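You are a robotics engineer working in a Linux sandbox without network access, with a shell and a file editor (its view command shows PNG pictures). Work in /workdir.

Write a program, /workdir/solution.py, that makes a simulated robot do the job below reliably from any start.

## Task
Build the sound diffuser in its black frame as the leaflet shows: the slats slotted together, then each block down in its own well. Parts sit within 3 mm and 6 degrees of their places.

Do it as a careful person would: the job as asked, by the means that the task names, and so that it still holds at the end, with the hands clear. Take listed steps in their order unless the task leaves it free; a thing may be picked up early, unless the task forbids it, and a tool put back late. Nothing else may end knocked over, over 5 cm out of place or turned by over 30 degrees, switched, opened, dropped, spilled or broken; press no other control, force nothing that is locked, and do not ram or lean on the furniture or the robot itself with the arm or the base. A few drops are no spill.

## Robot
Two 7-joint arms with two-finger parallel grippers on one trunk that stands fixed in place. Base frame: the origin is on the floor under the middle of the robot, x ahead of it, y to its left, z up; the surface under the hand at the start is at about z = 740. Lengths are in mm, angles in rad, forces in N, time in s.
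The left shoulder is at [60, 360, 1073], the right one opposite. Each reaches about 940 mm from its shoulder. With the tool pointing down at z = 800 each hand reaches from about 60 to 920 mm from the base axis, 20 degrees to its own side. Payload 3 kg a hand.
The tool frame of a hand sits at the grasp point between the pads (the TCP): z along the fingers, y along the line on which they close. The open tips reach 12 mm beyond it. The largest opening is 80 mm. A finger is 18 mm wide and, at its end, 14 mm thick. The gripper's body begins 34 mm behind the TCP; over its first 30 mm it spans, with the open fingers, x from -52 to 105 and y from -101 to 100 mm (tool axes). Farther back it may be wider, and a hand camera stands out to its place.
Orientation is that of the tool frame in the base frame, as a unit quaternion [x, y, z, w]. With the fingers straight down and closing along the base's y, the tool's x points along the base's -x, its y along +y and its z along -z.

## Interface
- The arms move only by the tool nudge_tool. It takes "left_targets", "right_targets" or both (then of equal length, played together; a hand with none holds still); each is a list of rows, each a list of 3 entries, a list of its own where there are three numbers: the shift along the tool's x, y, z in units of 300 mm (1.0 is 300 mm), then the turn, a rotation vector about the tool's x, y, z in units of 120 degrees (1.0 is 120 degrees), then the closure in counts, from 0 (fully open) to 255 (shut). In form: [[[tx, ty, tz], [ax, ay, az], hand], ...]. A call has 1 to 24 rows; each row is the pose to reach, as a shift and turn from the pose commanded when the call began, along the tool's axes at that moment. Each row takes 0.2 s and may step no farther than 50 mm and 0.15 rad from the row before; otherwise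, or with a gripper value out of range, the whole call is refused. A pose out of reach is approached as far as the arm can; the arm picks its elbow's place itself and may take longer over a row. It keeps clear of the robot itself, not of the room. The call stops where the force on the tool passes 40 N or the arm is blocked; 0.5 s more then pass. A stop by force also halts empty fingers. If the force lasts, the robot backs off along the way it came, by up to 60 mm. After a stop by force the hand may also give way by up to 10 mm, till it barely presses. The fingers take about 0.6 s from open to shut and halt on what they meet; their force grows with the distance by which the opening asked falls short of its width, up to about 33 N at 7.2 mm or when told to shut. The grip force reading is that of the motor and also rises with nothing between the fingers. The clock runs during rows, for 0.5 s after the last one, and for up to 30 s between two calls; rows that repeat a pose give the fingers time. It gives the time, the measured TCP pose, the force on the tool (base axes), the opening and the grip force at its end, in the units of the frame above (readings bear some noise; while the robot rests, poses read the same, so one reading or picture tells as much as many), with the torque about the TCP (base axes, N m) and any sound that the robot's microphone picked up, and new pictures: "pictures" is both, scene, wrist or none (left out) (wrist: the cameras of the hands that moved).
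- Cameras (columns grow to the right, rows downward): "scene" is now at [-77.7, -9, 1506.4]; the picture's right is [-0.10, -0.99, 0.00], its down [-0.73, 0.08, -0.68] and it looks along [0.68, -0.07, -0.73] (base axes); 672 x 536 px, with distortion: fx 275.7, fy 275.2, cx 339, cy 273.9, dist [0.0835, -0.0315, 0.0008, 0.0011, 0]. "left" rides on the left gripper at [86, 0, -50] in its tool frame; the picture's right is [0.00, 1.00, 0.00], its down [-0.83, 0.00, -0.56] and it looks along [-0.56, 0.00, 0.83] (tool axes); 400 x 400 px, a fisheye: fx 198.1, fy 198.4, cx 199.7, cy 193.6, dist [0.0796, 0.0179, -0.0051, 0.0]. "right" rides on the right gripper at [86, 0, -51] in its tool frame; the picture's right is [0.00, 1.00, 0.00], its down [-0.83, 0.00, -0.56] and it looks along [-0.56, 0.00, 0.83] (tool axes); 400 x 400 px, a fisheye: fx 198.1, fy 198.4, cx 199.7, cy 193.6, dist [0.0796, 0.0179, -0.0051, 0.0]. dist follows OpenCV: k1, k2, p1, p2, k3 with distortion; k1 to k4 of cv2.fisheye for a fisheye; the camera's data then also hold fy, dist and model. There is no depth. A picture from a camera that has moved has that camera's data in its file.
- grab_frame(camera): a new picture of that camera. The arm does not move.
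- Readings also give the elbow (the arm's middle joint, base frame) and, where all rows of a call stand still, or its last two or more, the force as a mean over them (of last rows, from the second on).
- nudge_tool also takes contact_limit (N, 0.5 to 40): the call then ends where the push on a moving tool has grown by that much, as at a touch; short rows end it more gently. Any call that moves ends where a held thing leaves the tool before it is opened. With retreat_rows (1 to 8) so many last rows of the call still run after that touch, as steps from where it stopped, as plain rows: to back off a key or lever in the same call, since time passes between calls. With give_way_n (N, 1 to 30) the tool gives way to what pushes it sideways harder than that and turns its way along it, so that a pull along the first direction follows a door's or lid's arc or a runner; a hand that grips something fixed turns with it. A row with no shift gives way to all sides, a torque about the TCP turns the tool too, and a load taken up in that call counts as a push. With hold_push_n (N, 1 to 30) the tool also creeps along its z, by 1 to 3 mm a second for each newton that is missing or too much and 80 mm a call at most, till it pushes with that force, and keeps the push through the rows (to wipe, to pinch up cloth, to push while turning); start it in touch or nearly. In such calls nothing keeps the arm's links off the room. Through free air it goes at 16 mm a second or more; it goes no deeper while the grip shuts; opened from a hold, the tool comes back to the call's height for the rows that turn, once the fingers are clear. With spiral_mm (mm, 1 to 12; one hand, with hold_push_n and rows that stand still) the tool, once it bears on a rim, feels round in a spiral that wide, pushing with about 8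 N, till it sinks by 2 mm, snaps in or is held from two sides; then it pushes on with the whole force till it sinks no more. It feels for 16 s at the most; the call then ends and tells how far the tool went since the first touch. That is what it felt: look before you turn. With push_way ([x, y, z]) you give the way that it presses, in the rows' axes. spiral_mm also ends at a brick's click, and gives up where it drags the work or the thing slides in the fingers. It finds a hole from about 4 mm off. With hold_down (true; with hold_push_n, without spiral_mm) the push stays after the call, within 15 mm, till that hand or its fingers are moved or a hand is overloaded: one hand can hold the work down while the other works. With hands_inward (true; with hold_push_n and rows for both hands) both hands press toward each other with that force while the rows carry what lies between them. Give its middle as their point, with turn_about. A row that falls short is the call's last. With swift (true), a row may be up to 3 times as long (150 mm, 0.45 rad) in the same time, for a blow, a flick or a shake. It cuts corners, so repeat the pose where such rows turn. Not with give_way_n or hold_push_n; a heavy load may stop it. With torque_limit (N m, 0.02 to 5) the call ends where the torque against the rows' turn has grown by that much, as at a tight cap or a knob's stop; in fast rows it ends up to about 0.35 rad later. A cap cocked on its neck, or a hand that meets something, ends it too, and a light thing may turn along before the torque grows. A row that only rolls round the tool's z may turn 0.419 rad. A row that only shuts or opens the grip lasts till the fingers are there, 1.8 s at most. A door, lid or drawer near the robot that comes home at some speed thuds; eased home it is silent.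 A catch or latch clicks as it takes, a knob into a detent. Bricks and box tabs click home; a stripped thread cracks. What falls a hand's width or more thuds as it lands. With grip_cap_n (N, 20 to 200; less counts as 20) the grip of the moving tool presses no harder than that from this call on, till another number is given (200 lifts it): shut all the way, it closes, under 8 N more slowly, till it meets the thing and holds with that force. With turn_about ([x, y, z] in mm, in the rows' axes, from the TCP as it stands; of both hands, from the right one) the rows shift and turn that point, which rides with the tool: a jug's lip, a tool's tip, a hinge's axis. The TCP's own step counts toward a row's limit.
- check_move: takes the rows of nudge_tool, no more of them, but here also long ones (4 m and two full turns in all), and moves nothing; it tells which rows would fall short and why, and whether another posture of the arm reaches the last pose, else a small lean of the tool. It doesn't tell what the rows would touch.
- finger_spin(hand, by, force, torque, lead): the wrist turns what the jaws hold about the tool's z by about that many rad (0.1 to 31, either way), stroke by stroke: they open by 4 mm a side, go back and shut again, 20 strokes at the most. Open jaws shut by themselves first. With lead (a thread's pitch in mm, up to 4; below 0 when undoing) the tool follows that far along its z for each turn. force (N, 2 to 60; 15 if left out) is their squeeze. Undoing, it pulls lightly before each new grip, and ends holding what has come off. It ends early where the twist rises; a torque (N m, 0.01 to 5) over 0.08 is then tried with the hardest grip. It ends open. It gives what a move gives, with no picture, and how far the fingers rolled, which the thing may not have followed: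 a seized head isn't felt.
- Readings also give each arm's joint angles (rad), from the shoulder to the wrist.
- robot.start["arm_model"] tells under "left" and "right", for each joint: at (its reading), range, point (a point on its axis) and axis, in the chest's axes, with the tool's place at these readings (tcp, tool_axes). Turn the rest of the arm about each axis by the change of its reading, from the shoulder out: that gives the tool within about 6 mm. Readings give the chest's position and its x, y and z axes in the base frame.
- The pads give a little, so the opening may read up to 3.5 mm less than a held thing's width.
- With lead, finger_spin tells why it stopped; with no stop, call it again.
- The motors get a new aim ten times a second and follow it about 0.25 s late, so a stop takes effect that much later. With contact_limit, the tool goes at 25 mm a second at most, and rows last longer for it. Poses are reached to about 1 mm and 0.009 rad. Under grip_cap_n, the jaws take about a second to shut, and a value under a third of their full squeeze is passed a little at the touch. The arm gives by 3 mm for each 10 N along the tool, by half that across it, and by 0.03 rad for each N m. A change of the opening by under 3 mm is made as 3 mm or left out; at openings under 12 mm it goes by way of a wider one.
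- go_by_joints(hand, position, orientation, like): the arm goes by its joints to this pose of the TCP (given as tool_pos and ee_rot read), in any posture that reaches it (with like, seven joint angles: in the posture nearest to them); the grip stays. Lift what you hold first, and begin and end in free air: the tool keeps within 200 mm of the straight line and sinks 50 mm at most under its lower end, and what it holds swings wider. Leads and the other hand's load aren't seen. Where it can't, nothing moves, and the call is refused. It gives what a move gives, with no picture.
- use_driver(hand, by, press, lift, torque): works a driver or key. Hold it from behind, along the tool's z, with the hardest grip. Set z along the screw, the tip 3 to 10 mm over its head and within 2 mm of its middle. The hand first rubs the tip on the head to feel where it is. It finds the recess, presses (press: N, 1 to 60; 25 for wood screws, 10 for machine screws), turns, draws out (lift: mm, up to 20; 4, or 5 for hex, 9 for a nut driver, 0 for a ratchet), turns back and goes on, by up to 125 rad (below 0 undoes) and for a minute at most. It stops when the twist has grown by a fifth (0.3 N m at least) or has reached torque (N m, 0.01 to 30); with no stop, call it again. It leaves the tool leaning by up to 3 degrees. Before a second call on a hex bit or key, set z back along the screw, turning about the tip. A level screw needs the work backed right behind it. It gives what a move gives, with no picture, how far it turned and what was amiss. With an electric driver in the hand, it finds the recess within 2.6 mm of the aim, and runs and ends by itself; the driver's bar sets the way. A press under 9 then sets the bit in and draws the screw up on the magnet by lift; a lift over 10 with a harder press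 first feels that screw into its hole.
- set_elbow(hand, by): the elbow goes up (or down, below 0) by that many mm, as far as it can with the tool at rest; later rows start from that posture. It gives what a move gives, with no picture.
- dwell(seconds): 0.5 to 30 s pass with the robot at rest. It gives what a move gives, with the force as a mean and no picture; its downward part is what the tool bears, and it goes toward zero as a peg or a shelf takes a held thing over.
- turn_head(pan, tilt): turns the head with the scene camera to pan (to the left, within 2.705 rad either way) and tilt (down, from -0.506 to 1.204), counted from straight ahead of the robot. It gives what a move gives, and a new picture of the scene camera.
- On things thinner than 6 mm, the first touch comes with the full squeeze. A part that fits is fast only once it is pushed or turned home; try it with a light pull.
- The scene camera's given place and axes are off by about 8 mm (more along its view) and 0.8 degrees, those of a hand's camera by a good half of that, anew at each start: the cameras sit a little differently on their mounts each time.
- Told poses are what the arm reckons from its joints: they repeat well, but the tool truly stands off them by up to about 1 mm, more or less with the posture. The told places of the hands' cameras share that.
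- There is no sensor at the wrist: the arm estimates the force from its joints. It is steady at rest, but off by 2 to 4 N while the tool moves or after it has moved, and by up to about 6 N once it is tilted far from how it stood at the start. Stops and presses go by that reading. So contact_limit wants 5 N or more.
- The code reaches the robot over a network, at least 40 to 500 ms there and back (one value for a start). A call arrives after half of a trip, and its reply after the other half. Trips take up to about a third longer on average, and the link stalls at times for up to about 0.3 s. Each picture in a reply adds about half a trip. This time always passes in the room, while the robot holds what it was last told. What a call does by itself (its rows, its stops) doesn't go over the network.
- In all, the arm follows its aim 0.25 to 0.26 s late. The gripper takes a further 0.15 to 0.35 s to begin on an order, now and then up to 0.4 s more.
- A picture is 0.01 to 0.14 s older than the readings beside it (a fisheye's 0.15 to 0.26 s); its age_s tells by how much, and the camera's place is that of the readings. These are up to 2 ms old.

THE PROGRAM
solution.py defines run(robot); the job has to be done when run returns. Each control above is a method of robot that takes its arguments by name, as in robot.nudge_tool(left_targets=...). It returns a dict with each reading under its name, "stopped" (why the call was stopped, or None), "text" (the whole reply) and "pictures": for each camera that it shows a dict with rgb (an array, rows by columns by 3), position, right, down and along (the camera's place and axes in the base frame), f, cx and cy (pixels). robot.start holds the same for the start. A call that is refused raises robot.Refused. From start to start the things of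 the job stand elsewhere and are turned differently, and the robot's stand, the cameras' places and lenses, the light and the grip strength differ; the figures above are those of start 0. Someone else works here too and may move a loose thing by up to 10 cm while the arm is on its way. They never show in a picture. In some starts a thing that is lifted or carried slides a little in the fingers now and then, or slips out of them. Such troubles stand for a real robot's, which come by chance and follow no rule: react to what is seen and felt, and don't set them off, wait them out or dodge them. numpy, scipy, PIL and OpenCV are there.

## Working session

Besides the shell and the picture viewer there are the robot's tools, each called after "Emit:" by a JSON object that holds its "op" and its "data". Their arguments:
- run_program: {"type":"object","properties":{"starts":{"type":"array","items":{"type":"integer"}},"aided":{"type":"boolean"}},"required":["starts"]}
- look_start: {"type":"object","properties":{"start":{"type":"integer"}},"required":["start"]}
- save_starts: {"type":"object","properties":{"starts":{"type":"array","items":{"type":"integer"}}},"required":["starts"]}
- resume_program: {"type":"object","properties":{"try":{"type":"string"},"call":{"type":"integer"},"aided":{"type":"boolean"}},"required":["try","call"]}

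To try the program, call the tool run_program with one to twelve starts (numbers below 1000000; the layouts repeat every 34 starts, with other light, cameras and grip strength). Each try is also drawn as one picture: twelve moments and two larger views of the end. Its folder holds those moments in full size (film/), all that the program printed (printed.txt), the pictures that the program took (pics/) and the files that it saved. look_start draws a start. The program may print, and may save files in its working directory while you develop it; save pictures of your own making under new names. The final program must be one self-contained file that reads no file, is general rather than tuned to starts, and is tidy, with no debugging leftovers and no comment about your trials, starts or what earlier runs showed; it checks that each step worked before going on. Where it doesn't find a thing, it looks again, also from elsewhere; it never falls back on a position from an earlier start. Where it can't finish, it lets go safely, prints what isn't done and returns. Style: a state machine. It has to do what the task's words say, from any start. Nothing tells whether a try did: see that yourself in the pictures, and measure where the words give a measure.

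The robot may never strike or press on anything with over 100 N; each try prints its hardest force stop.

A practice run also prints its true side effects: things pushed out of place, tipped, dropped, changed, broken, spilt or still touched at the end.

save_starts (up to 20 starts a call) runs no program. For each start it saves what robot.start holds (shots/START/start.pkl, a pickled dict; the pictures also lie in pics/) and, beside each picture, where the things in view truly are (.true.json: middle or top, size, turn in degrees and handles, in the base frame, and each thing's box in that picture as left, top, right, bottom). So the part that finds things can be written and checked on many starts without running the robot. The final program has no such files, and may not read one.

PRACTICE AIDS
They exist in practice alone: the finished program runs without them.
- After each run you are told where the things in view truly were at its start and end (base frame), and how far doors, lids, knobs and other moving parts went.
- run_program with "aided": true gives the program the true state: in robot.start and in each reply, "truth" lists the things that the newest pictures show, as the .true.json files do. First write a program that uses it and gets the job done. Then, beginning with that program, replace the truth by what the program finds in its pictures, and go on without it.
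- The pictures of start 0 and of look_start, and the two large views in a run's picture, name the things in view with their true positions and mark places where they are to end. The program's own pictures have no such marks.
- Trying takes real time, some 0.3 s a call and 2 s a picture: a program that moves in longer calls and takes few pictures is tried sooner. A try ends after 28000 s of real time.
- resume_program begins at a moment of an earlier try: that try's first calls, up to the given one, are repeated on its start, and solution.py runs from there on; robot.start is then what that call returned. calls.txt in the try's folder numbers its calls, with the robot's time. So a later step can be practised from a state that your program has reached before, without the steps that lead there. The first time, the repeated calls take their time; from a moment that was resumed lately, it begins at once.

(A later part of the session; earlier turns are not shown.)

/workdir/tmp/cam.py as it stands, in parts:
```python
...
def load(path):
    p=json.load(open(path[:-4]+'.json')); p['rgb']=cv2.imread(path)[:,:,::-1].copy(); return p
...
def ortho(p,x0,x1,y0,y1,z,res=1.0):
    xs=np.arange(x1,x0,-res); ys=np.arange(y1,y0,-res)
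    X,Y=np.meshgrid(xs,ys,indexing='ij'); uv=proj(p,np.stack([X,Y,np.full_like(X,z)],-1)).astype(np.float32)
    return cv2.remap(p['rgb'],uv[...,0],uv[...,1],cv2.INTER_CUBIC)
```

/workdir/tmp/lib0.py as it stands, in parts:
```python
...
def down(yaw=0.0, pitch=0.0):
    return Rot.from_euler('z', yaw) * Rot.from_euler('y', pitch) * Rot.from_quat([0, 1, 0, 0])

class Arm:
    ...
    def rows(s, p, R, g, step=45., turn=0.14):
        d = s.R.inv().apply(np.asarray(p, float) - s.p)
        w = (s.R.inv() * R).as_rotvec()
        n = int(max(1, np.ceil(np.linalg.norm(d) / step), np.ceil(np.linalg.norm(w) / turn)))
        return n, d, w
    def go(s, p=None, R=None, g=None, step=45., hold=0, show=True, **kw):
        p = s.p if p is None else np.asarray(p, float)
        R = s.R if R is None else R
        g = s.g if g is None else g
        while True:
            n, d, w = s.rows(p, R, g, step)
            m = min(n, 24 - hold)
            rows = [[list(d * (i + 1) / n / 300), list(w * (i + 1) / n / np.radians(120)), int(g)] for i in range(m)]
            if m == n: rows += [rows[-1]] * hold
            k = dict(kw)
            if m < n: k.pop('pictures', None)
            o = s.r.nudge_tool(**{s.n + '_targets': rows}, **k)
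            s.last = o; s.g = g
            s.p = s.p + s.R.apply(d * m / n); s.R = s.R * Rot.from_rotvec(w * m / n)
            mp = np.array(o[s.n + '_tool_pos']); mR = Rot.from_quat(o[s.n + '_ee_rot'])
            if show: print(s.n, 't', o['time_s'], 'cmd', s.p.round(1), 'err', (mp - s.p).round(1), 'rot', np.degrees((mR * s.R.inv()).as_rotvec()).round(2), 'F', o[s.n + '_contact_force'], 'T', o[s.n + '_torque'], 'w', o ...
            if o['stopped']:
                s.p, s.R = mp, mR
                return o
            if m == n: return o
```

View /workdir/tmp/t.png

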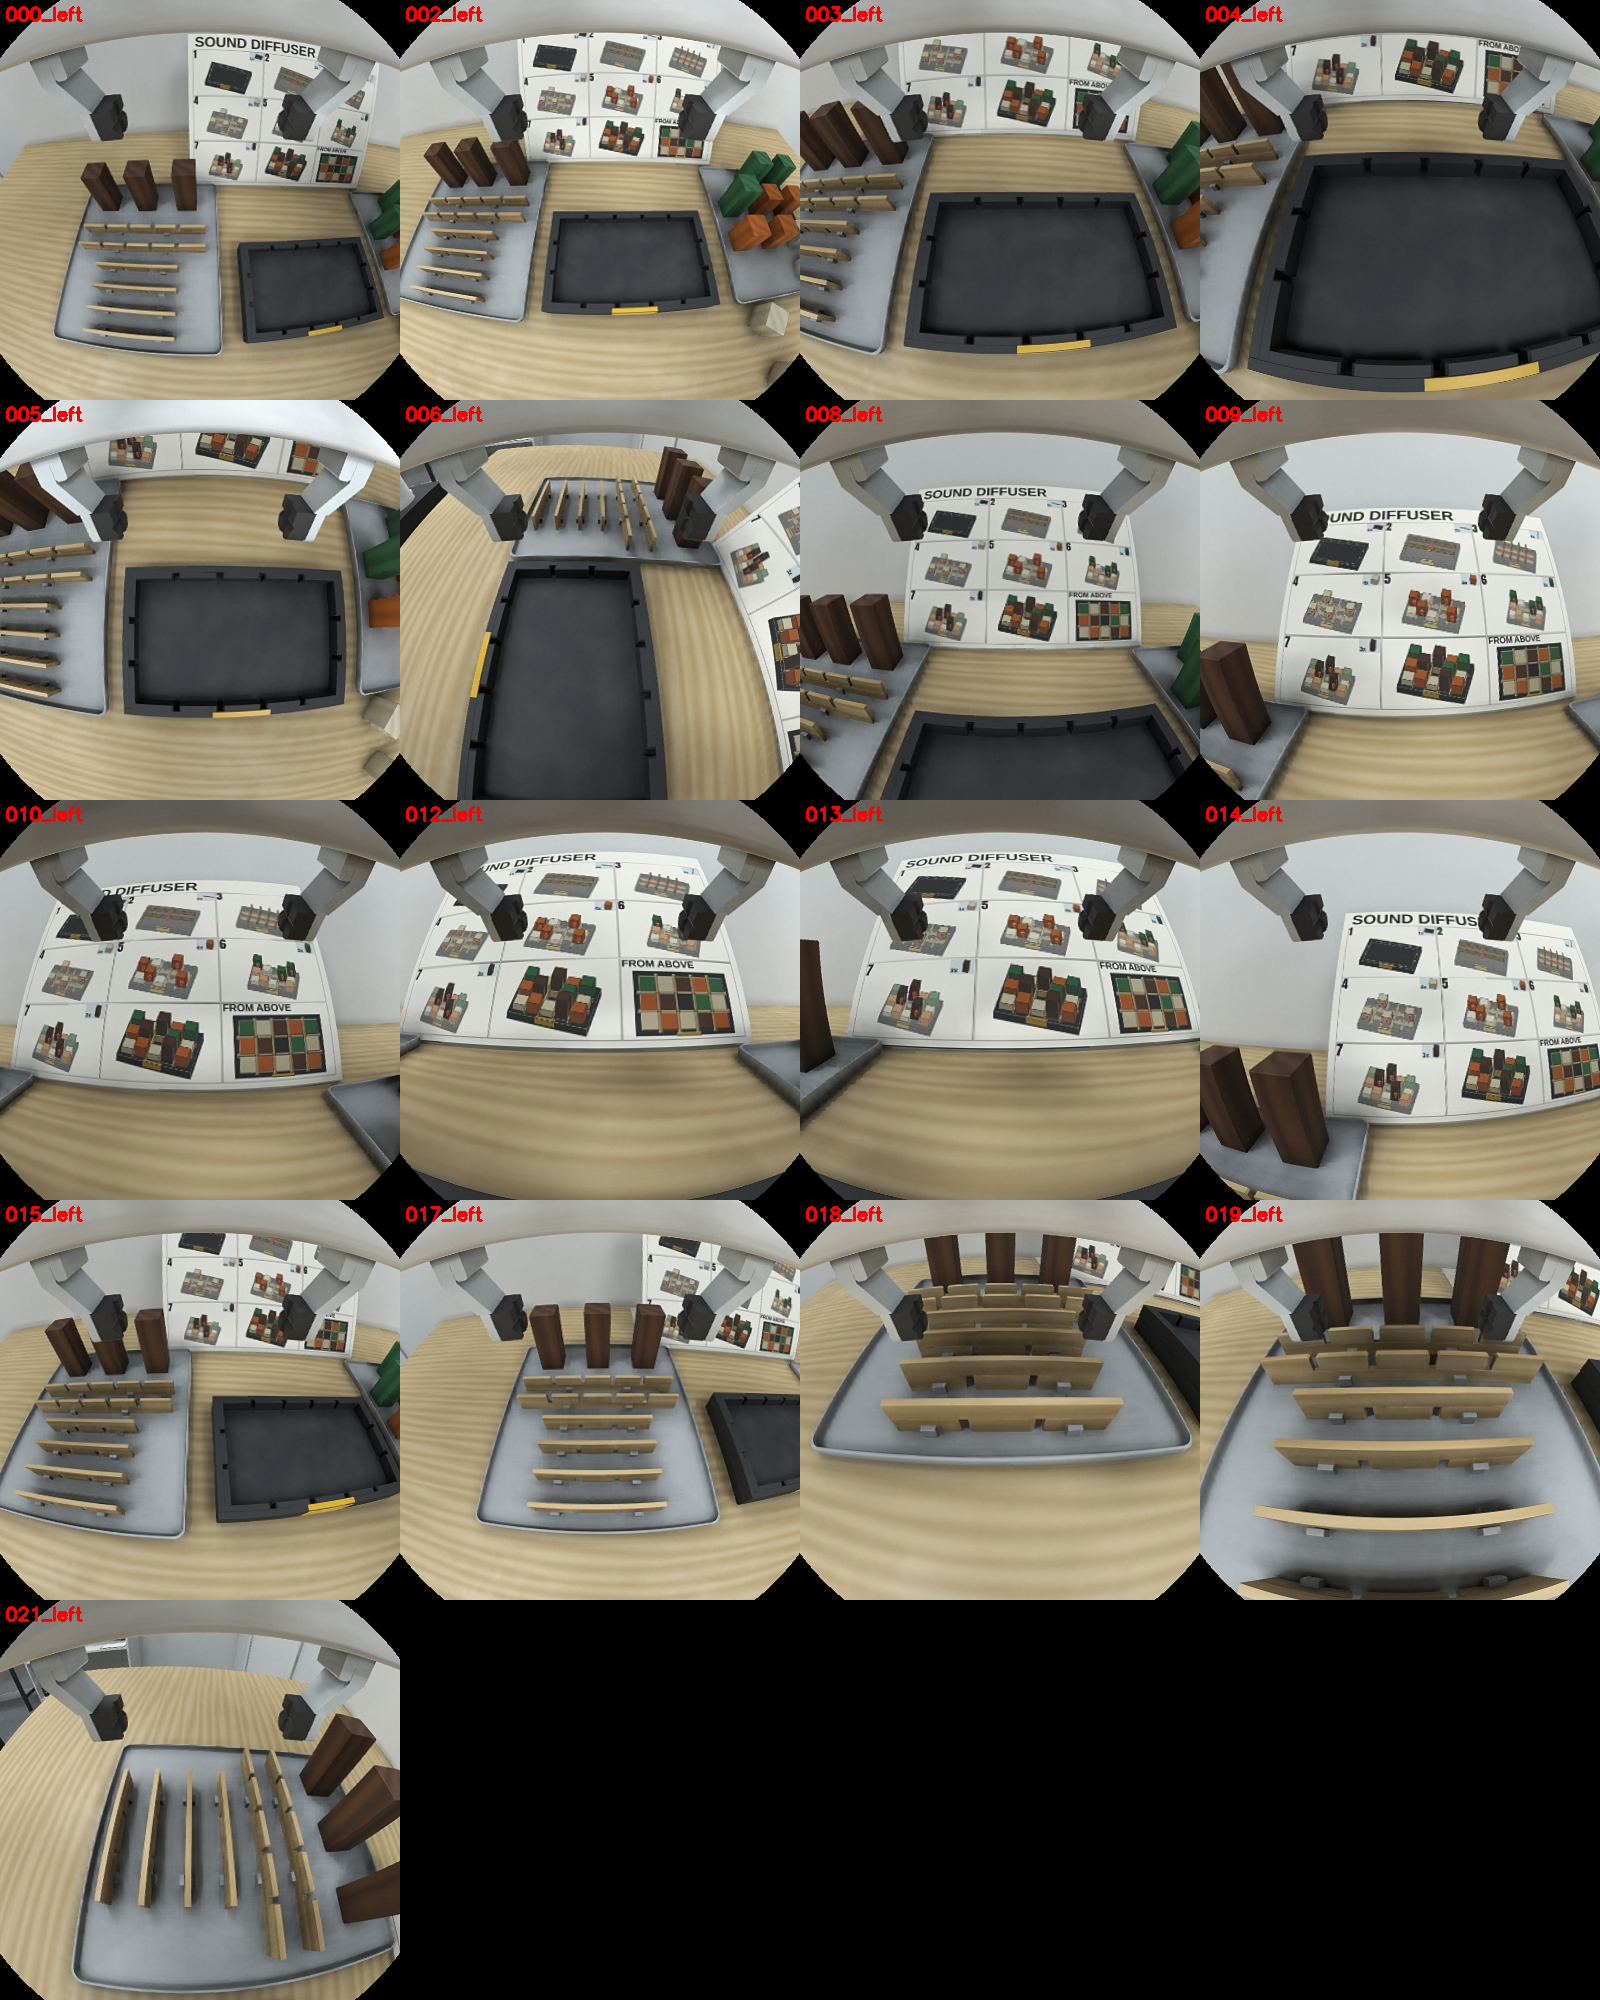

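```bash
cd /workdir; python3 - <<'E'
import cv2,numpy as np
a=cv2.imread('runs/004_start0/pics/009_left.png')[::-1,::-1][100:320,80:390]
b=cv2.imread('runs/004_start0/pics/012_left.png')[::-1,::-1][50:250,20:345]
a=cv2.resize(a,(1395,990),interpolation=cv2.INTER_LANCZOS4); b=cv2.resize(b,(1395,858),interpolation=cv2.INTER_LANCZOS4)
cv2.imwrite('tmp/t.png',np.vstack([a,b]))
E
```

```text
(no output)
```

View /workdir/tmp/t.png

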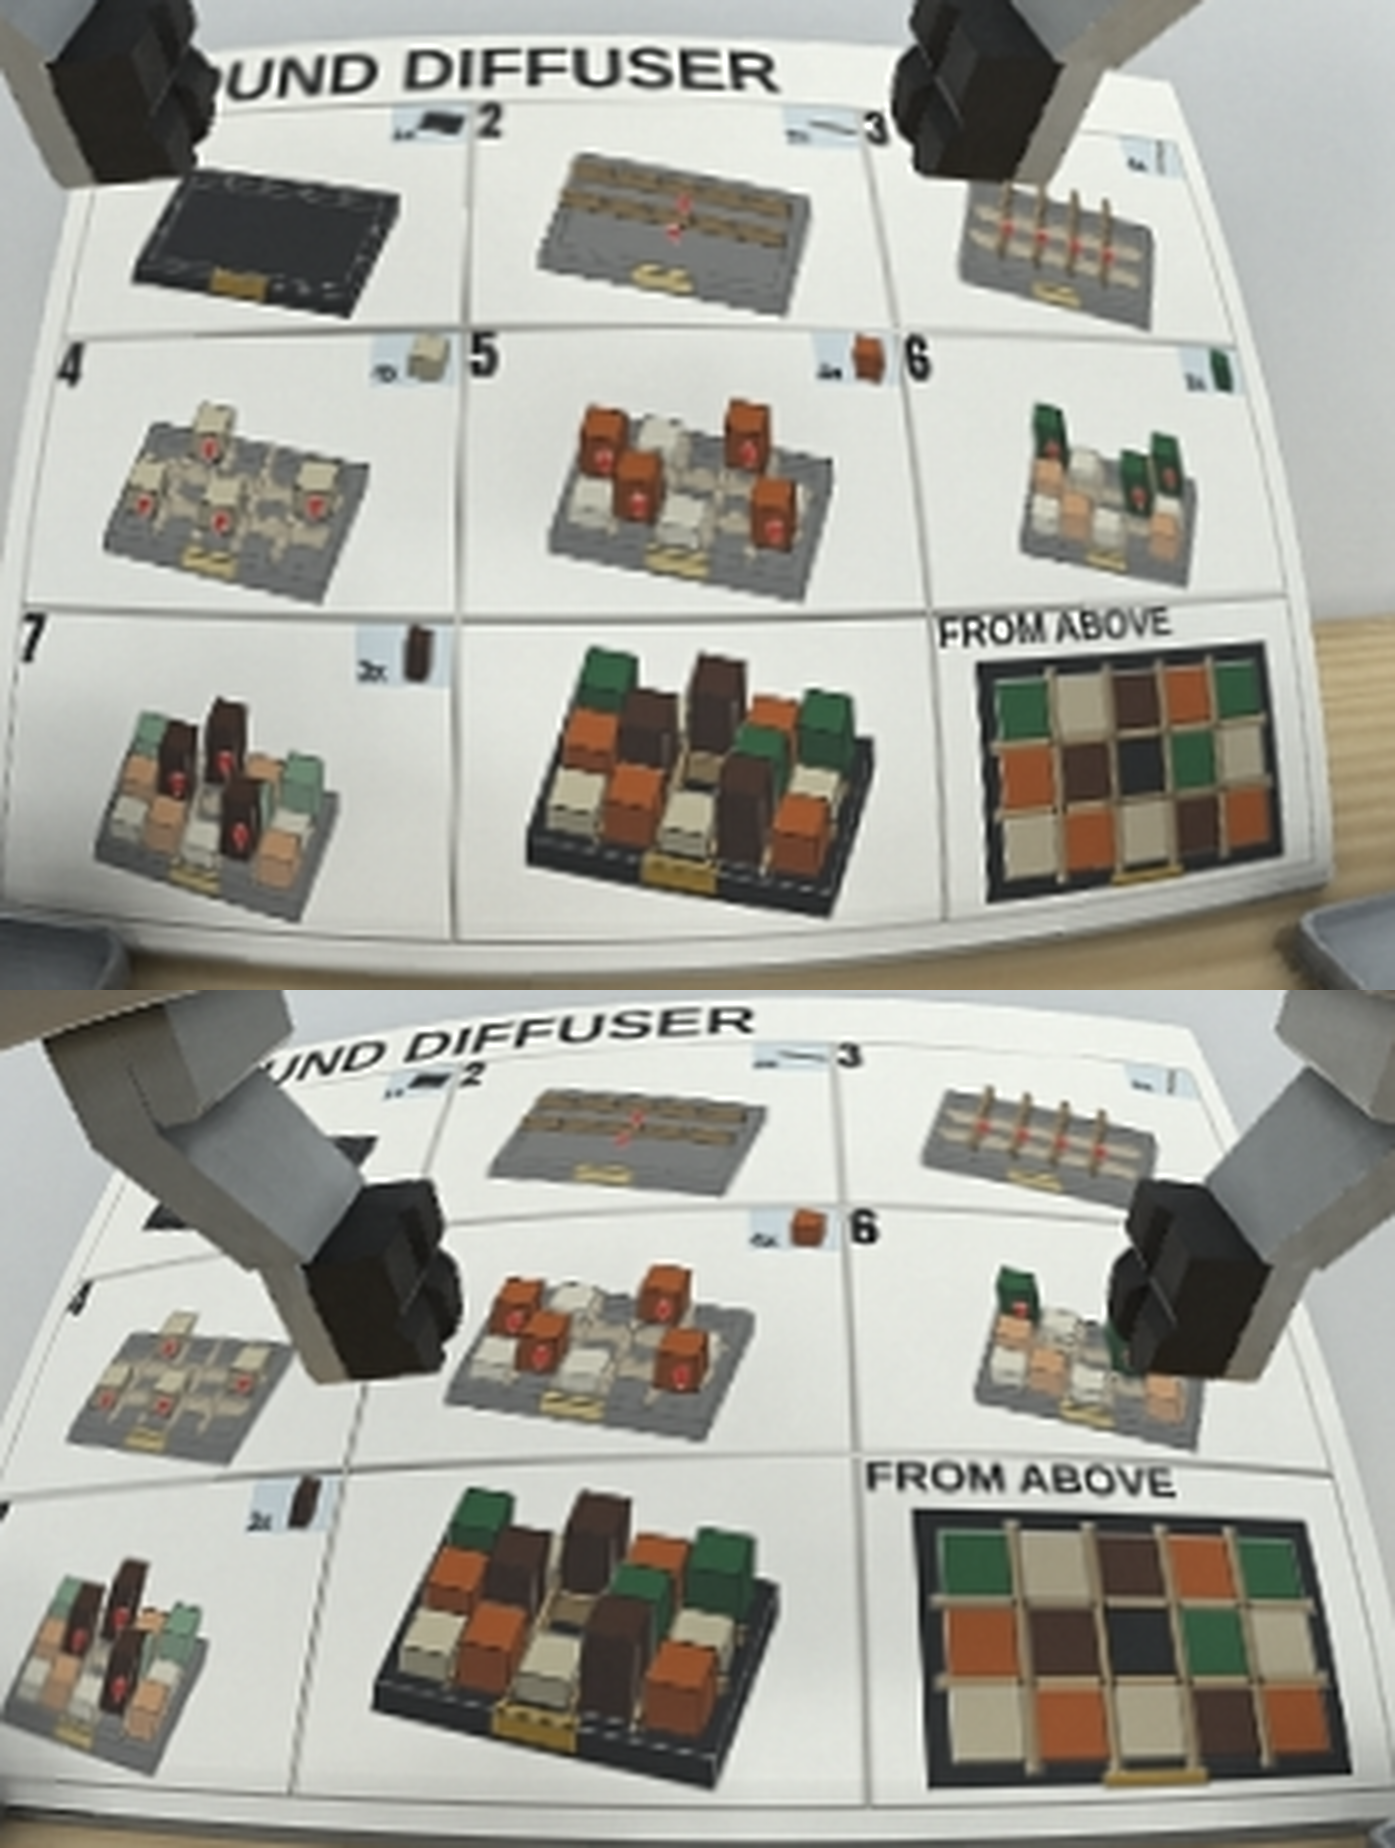

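```bash
cd /workdir; python3 - <<'E'
import sys; sys.path.insert(0,'tmp')
from cam import *
def g(o): return (255*np.clip(o/140.,0,1)**0.8).astype(np.uint8)
p=load('runs/004_start0/pics/004_left.png')
a=g(ortho(p,530,720,-175,105,772,0.2))
p=load('runs/004_start0/pics/005_left.png')
b=g(ortho(p,530,720,-175,105,772,0.2))
cv2.imwrite('tmp/t.png',np.vstack([a,b])[:,:,::-1])
E
```

```text
(no output)
```

View /workdir/tmp/t.png

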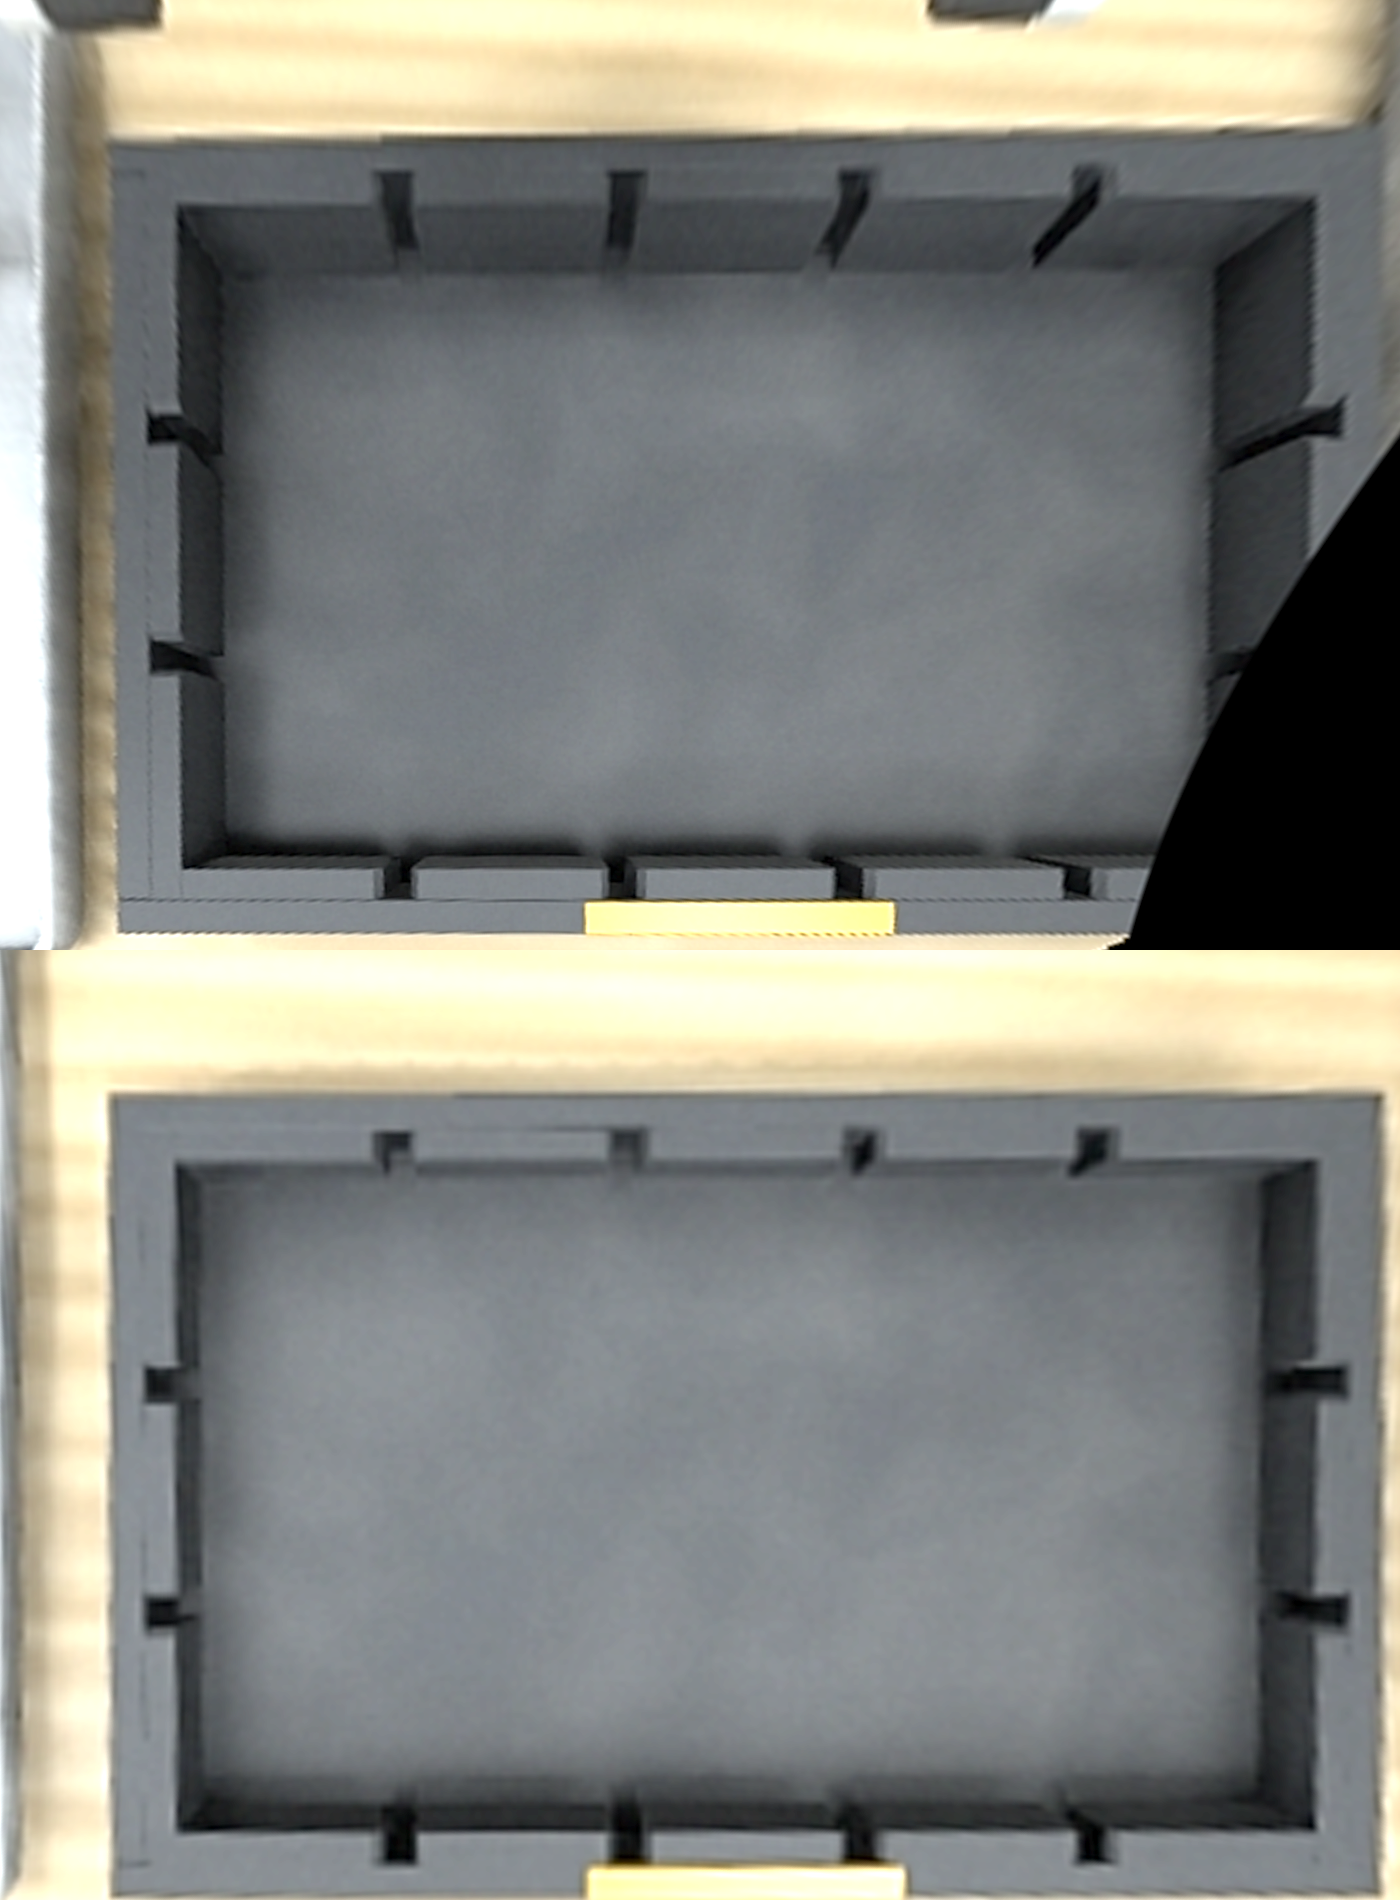

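```bash
cd /workdir; python3 - <<'E'
import pickle,numpy as np,cv2,scipy
from scipy.spatial.transform import Rotation as Rot
print(cv2.__version__,scipy.__version__,np.__version__)
ims=[]
for s in range(34):
    st=pickle.load(open(f'shots/{s}/start.pkl','rb'))
    out=[]
    for h in ('left','right'):
        p=st['pictures'][h]; R=Rot.from_quat(st[h+'_ee_rot']).as_matrix(); t=np.array(st[h+'_tool_pos'])
        out.append(f"{(R.T@(p['position']-t)).round(1)} {(R.T@p['along']).round(3)} f{p['f']} {p['cx']},{p['cy']} {p['dist'][:2]}")
    if s<10: print(s,*out, st['pictures']['scene']['position'], st['pictures']['scene']['f'])
    if s<12: ims.append(st['pictures']['right']['rgb'][::-1,::-1,::-1])
cv2.imwrite('tmp/t.png',np.vstack([np.hstack(ims[i:i+4]) for i in range(0,12,4)]))
P=np.array([[pickle.load(open(f'shots/{s}/start.pkl','rb'))[h+'_tool_pos'] for h in ('left','right')] for s in range(34)])
print(P.min(0),P.max(0))
E
pip list 2>/dev/null | head -30
```

```text
4.12.0 1.16.1 2.3.5
0 [ 85.1   0.1 -50.3] [-0.561  0.     0.828] f198.1 199.7,193.6 [0.0796 0.0179] [ 86.3  -0.3 -51.1] [-0.561  0.001  0.828] f198.1 199.7,193.6 [0.0796 0.0179] [ -77.7   -9.  1506.4] 275.7
1 [ 86.2  -1.  -50.4] [-0.564  0.     0.826] f198.1 199.7,193.6 [0.0796 0.0179] [ 86.3   0.3 -50.6] [-0.564 -0.     0.826] f198.1 199.7,193.6 [0.0796 0.0179] [ -77.2   -9.4 1507.3] 331.6
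2 [ 86.5  -1.4 -50.7] [-0.562  0.001  0.827] f198.1 199.7,193.6 [0.0796 0.0179] [ 86.2  -0.  -50.7] [-0.563  0.     0.826] f198.1 199.7,193.6 [0.0796 0.0179] [ -76.9   -2.7 1507. ] 271.1
3 [ 85.4   1.2 -50.6] [-0.561  0.     0.828] f198.1 199.7,193.6 [0.0796 0.0179] [ 86.5  -0.3 -50.7] [-0.562 -0.001  0.827] f198.1 199.7,193.6 [0.0796 0.0179] [ -75.6    1.8 1509.2] 289.9
4 [ 85.8   1.1 -50.6] [-0.563  0.002  0.827] f198.1 199.7,193.6 [0.0796 0.0179] [ 86.3  -0.3 -50.7] [-0.562  0.001  0.827] f198.1 199.7,193.6 [0.0796 0.0179] [-7.8700e+01  1.0000e-01  1.5044e+03] 290.3
5 [ 86.3   1.8 -50.7] [-0.561  0.001  0.828] f198.1 199.7,193.6 [0.0796 0.0179] [ 86.   -0.  -51.2] [-0.562  0.001  0.828] f198.1 199.7,193.6 [0.0796 0.0179] [ -78.8    4.8 1504.4] 269.1
6 [ 86.2   1.4 -50.2] [-0.562 -0.002  0.827] f198.1 199.7,193.6 [0.0796 0.0179] [ 86.3  -0.4 -51. ] [-0.563 -0.002  0.827] f198.1 199.7,193.6 [0.0796 0.0179] [ -76.9   -3.5 1507.1] 303.7
7 [ 85.6  -1.4 -50.3] [-0.562 -0.001  0.828] f198.1 199.7,193.6 [0.0796 0.0179] [ 86.5   0.2 -50.8] [-0.562 -0.002  0.827] f198.1 199.7,193.6 [0.0796 0.0179] [ -77.    -9.3 1507.6] 266.1
8 [ 87.7  -0.1 -50.5] [-0.564 -0.     0.826] f198.1 199.7,193.6 [0.0796 0.0179] [ 86.1   0.3 -50.9] [-0.564  0.     0.826] f198.1 199.7,193.6 [0.0796 0.0179] [ -74.8   -8.7 1511.1] 280.6
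9 [ 85.9  -0.9 -50.4] [-0.562  0.001  0.827] f198.1 199.7,193.6 [0.0796 0.0179] [ 86.4  -0.1 -50.5] [-0.562  0.001  0.827] f198.1 199.7,193.6 [0.0796 0.0179] [ -78.1   -4.4 1505.3] 342.8
[[ 406.    57.   983.9]
 [ 314.3 -694.3  983.7]] [[ 680.8  589.9 1089.8]
 [ 641.1 -189.  1091.8]]
```

View /workdir/tmp/t.png

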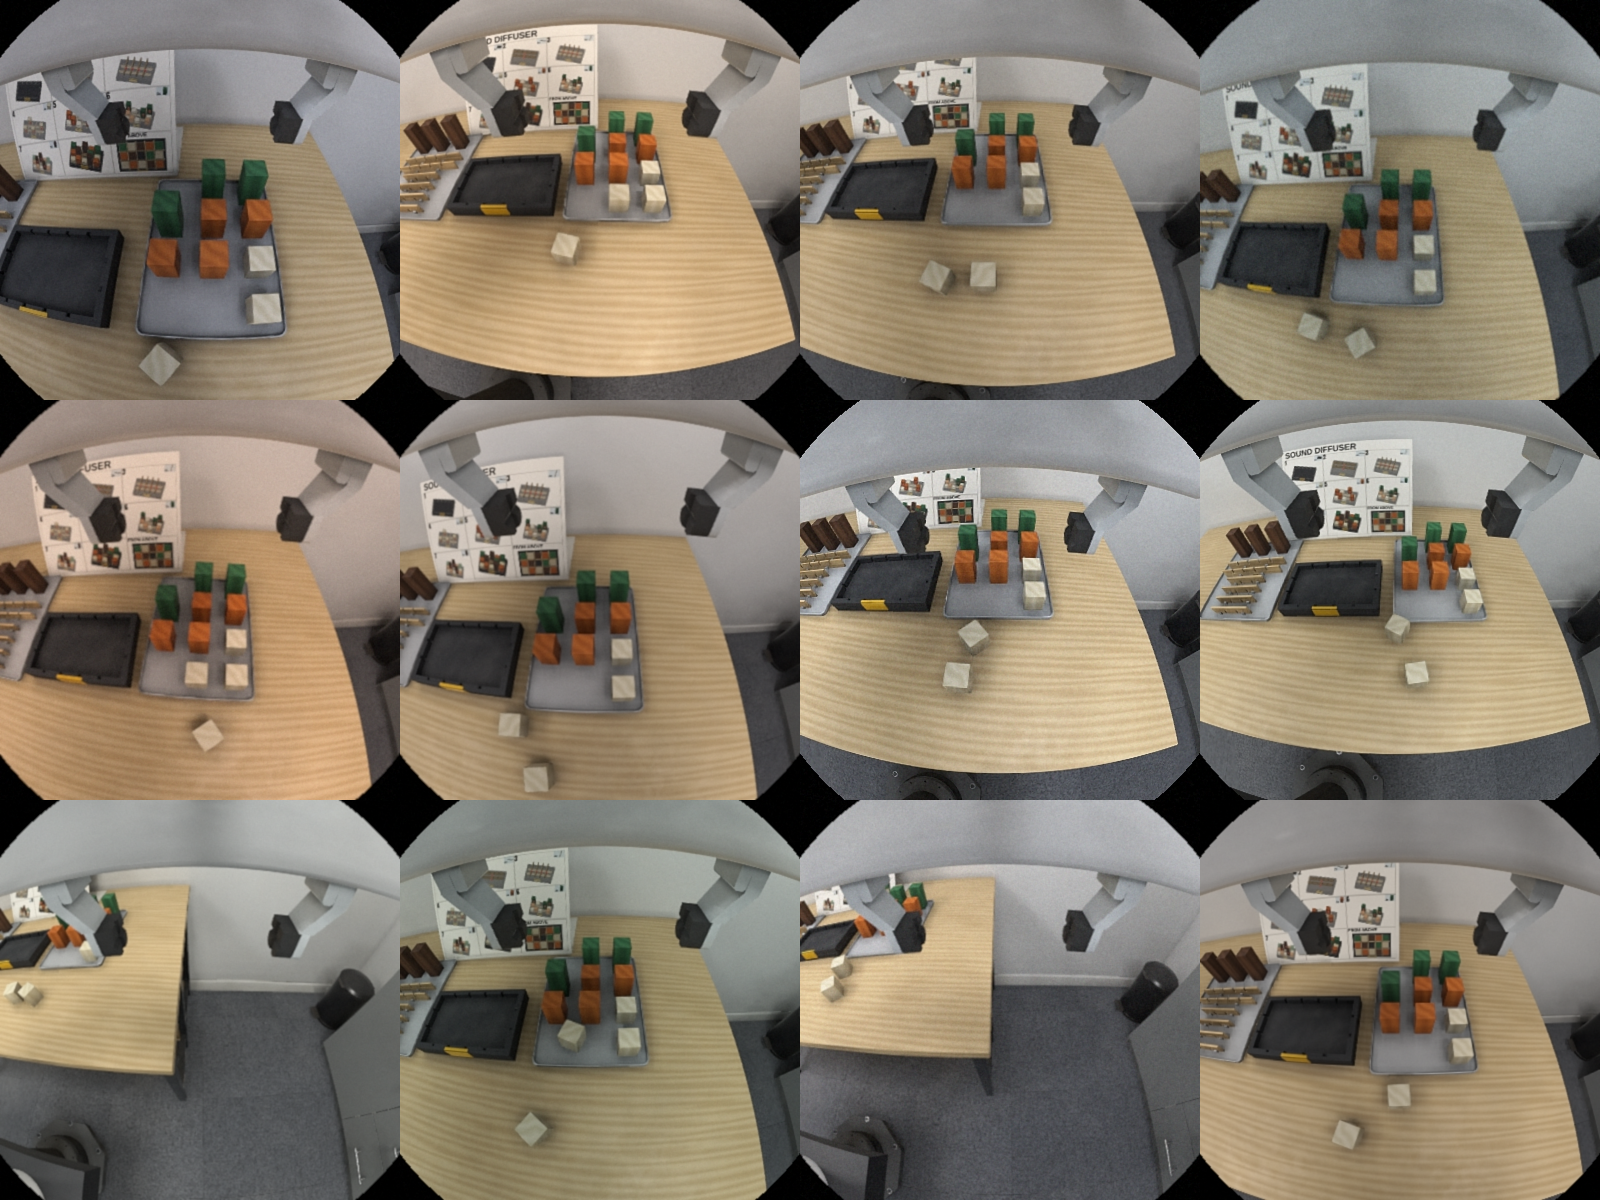

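```bash
cd /workdir; python3 - <<'E'
s=open('tmp/lib0.py').read()
s=s.replace("""            if o['stopped']:
                s.p, s.R = mp, mR
                return o
""","""            if o['stopped'] or np.linalg.norm(mp - s.p) > 2.5 or (mR * s.R.inv()).magnitude() > 0.02:
                print('  TEXT', [l for l in o['text'].split('\\n') if not l.startswith(('left_', 'right_', 'chest', 'head', 'time'))])
                s.p, s.R = mp, mR
                return o
""")
open('tmp/lib0.py','w').write(s)
E
cat > tmp/e2.py <<'E'
def chk(A, p, R):
    n, d, w = A.rows(p, R, 0)
    try:
        o = A.r.check_move(**{A.n + '_targets': [[list(d / 300), list(w / np.radians(120)), 0]]})
        print('check', p, {k: v for k, v in o.items() if k != 'pictures'})
    except A.r.Refused as e: print('refused', e)
def run(robot):
    L, Rr = Arm(robot, 'left'), Arm(robot, 'right')
    chk(L, [700, 100, 850], down())
    chk(L, [895, 85, 840], down())
    chk(L, [895, 85, 840], down(0, -0.6))
    chk(L, [700, -200, 790], down(np.pi / 2))
    L.go([480, 30, 900], down(-np.pi / 2))
    Rr.go([480, -300, 950], down(np.pi / 2, -0.5))
    Rr.go([480, -60, 880], down(np.pi / 2, -0.9), pictures='wrist')
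    for g in (60, 100, 135, 180, 210, 230, 255):
        L.go(g=g, hold=3)
        if g in (135, 255): robot.grab_frame(camera='right')
    L.go([480, 60, 900], down(0), g=135)
    robot.grab_frame(camera='right')
    Rr.go([480, -300, 950], down(np.pi / 2, -0.5))
    for g in (255, 135, 0):
        L.go([420, 100, 770], down(0), g=g, hold=3)
        o = L.go([420, 100, 735], down(0), contact_limit=6)
        print(o['text'] if g == 0 else o['left_tool_pos'])
    L.go([600, 0, 830], down(np.pi / 2))
    for d in ([.3, 0, 0], [.3, 0, 0], [-.3, 0, 0], [-.3, 0, 0], [0, .3, 0], [0, .3, 0], [0, -.6, 0], [0, 0, -10], [0, 0, -10], [0, 0, 20], [2, 0, 0], [-2, 0, 0], [0, 0, 0]):
        L.go(L.p + d)
    o = robot.dwell(seconds=1); print(o['left_tool_pos'])
    for a in (.003, .003, -.003, -.003):
        L.go(R=Rot.from_euler('z', a) * L.R); print(L.last['left_joint angles'])
E
cat tmp/lib0.py tmp/e2.py > solution.py
```

```text
(no output)
```

Emit:
{"op": "run_program", "data": {"starts": [0]}}

```text
start 0: the program ran to its end; ended at 62 s after 44 calls; force stops 0; side effects: none; picture: runs/005_start0/film.png
truly, at the start (base frame, mm): long slat middle [684.0, 255.0, 758.0], turned -90.0 degrees; long slat middle [720.0, 255.0, 758.0], turned -90.0 degrees; short slat middle [540.0, 255.0, 758.0], turned -90.0 degrees; short slat middle [576.0, 255.0, 758.0], turned -90.0 degrees; short slat middle [612.0, 255.0, 758.0], turned -90.0 degrees; short slat middle [648.0, 255.0, 758.0], turned -90.0 degrees; white wooden block middle [565.0, -387.0, 766.0], turned -91.0 degrees; white wooden block middle [400.0, -272.0, 762.0], turned -42.0 degrees; white wooden block middle [495.0, -251.0, 762.0], turned 53.0 degrees; white wooden block middle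 [635.0, -389.0, 766.0], turned -91.0 degrees; orange wooden block middle [636.0, -319.0, 776.0], turned -91.0 degrees; orange wooden block middle [637.0, -249.0, 776.0], turned -91.0 degrees; orange wooden block middle [705.0, -390.0, 776.0], turned -91.0 degrees; orange wooden block middle [706.0, -320.0, 776.0], turned -91.0 degrees; green wooden block middle [707.0, -250.0, 786.0], turned -91.0 degrees; green wooden block middle [775.0, -392.0, 786.0], turned -91.0 degrees
truly, at the end (base frame, mm): long slat middle [684.0, 255.0, 758.0], turned -90.0 degrees; long slat middle [720.0, 255.0, 758.0], turned -90.0 degrees; short slat middle [540.0, 255.0, 758.0], turned -90.0 degrees; short slat middle [576.0, 255.0, 758.0], turned -90.0 degrees; short slat middle [612.0, 255.0, 758.0], turned -90.0 degrees; short slat middle [648.0, 255.0, 758.0], turned -90.0 degrees; white wooden block middle [565.0, -387.0, 766.0], turned -91.0 degrees; white wooden block middle [400.0, -272.0, 762.0], turned -42.0 degrees; white wooden block middle [495.0, -251.0, 762.0], turned 53.0 degrees; white wooden block middle [635.0, -389.0, 766.0], turned -91.0 degrees; orange wooden block middle [636.0, -319.0, 776.0], turned -91.0 degrees; orange wooden block middle [637.0, -249.0, 776.0], turned -91.0 degrees; orange wooden block middle [705.0, -390.0, 776.0], turned -91.0 degrees; orange wooden block middle [706.0, -320.0, 776.0], turned -91.0 degrees; green wooden block middle [707.0, -250.0, 786.0], turned -91.0 degrees; green wooden block middle [775.0, -392.0, 786.0], turned -91.0 degrees
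] rot [-0.24  0.08 -0.16] F [0.4, -0.3, 0.1] T [0.14, -0.01, -0.03] w 79.5 0.1 None
left t 45.3 cmd [600.6  -0.  830. ] err [ 0.  -0.8 -0.7] rot [-0.24  0.08 -0.08] F [1.6, 0.1, -0.2] T [0.08, 0.08, -0.02] w 79.5 0.0 None
left t 46.3 cmd [600.3  -0.  830. ] err [ 0.1 -1.  -0.6] rot [-0.24  0.08 -0.16] F [1.3, -0.1, -0.1] T [0.12, 0.06, -0.01] w 79.5 0.1 None
left t 47.2 cmd [600.  -0. 830.] err [-0.5 -0.9 -0.2] rot [-0.16 -0.   -0.16] F [1.4, 0.9, 0.5] T [0.03, 0.07, -0.08] w 79.5 0.0 None
left t 48.2 cmd [6.0e+02 3.0e-01 8.3e+02] err [-0.5 -1.2 -0.3] rot [-0.24  0.08 -0.16] F [1.4, 1.0, 0.4] T [0.01, 0.06, -0.08] w 79.5 0.1 None
left t 49.1 cmd [6.0e+02 6.0e-01 8.3e+02] err [-0.5 -0.2 -0.3] rot [-0.16 -0.   -0.16] F [2.0, 0.5, 0.2] T [0.07, 0.12, -0.08] w 79.5 0.1 None
left t 50.1 cmd [600.  -0. 830.] err [-0.5 -0.8 -0.4] rot [-0.24  0.08 -0.16] F [0.8, -0.3, 0.5] T [0.13, 0.04, -0.06] w 79.5 0.0 None
left t 51.1 cmd [600.  -0. 820.] err [-0.5 -1.1  0.2] rot [-0.16 -0.   -0.16] F [0.2, 1.7, -0.3] T [-0.14, -0.07, 0.02] w 79.5 0.1 None
left t 52.0 cmd [600.  -0. 810.] err [-0.3 -0.3 -0.4] rot [-0.16 -0.   -0.16] F [0.2, 1.1, -0.3] T [-0.02, -0.01, 0.01] w 79.5 0.2 None
left t 53.0 cmd [600.  -0. 830.] err [-0.6 -0.4 -0.6] rot [-0.16 -0.   -0.16] F [0.8, 1.1, 0.2] T [-0.01, 0.04, -0.02] w 79.5 0.0 None
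left t 54.0 cmd [602.  -0. 830.] err [-0.7 -1.  -0.8] rot [-0.24  0.08 -0.16] F [0.1, 0.9, 0.1] T [-0.05, -0.09, 0.02] w 79.5 0.0 None
left t 55.0 cmd [600.  -0. 830.] err [-0.3 -0.4 -0.9] rot [-0.24  0.08 -0.16] F [-0.5, 0.5, 1.1] T [0.0, -0.14, -0.02] w 79.5 0.1 None
left t 55.9 cmd [600.  -0. 830.] err [-0.1 -0.5 -0.8] rot [-0.16 -0.   -0.16] F [-0.2, 0.6, 1.0] T [-0.02, -0.1, -0.02] w 79.5 0.1 None
[599.9, -0.5, 829.1]
left t 58.6 cmd [600.  -0. 830.] err [-0.1 -0.5 -0.9] rot [-0.16 -0.   -0.33] F [-0.2, 0.6, 1.1] T [-0.01, -0.09, -0.02] w 79.5 0.0 None
[0.888, 0.661, -0.323, 1.812, 0.307, 0.716, 1.965]
left t 59.6 cmd [600.  -0. 830.] err [-0.1 -0.5 -0.9] rot [-0.16 -0.   -0.51] F [-0.4, 0.5, 1.1] T [-0.01, -0.11, -0.02] w 79.5 0.1 None
[0.888, 0.661, -0.323, 1.812, 0.307, 0.716, 1.965]
left t 60.6 cmd [600.  -0. 830.] err [-0.1 -0.5 -0.9] rot [-0.16 -0.   -0.33] F [-0.4, 0.5, 1.1] T [0.0, -0.11, -0.02] w 79.5 0.0 None
[0.888, 0.661, -0.323, 1.812, 0.307, 0.716, 1.965]
left t 61.5 cmd [600.  -0. 830.] err [-0.1 -0.5 -0.9] rot [-0.24  0.08 -0.16] F [-0.4, 0.6, 1.1] T [-0.02, -0.11, -0.02] w 79.5 0.0 None
[0.888, 0.661, -0.323, 1.812, 0.307, 0.716, 1.965]
```

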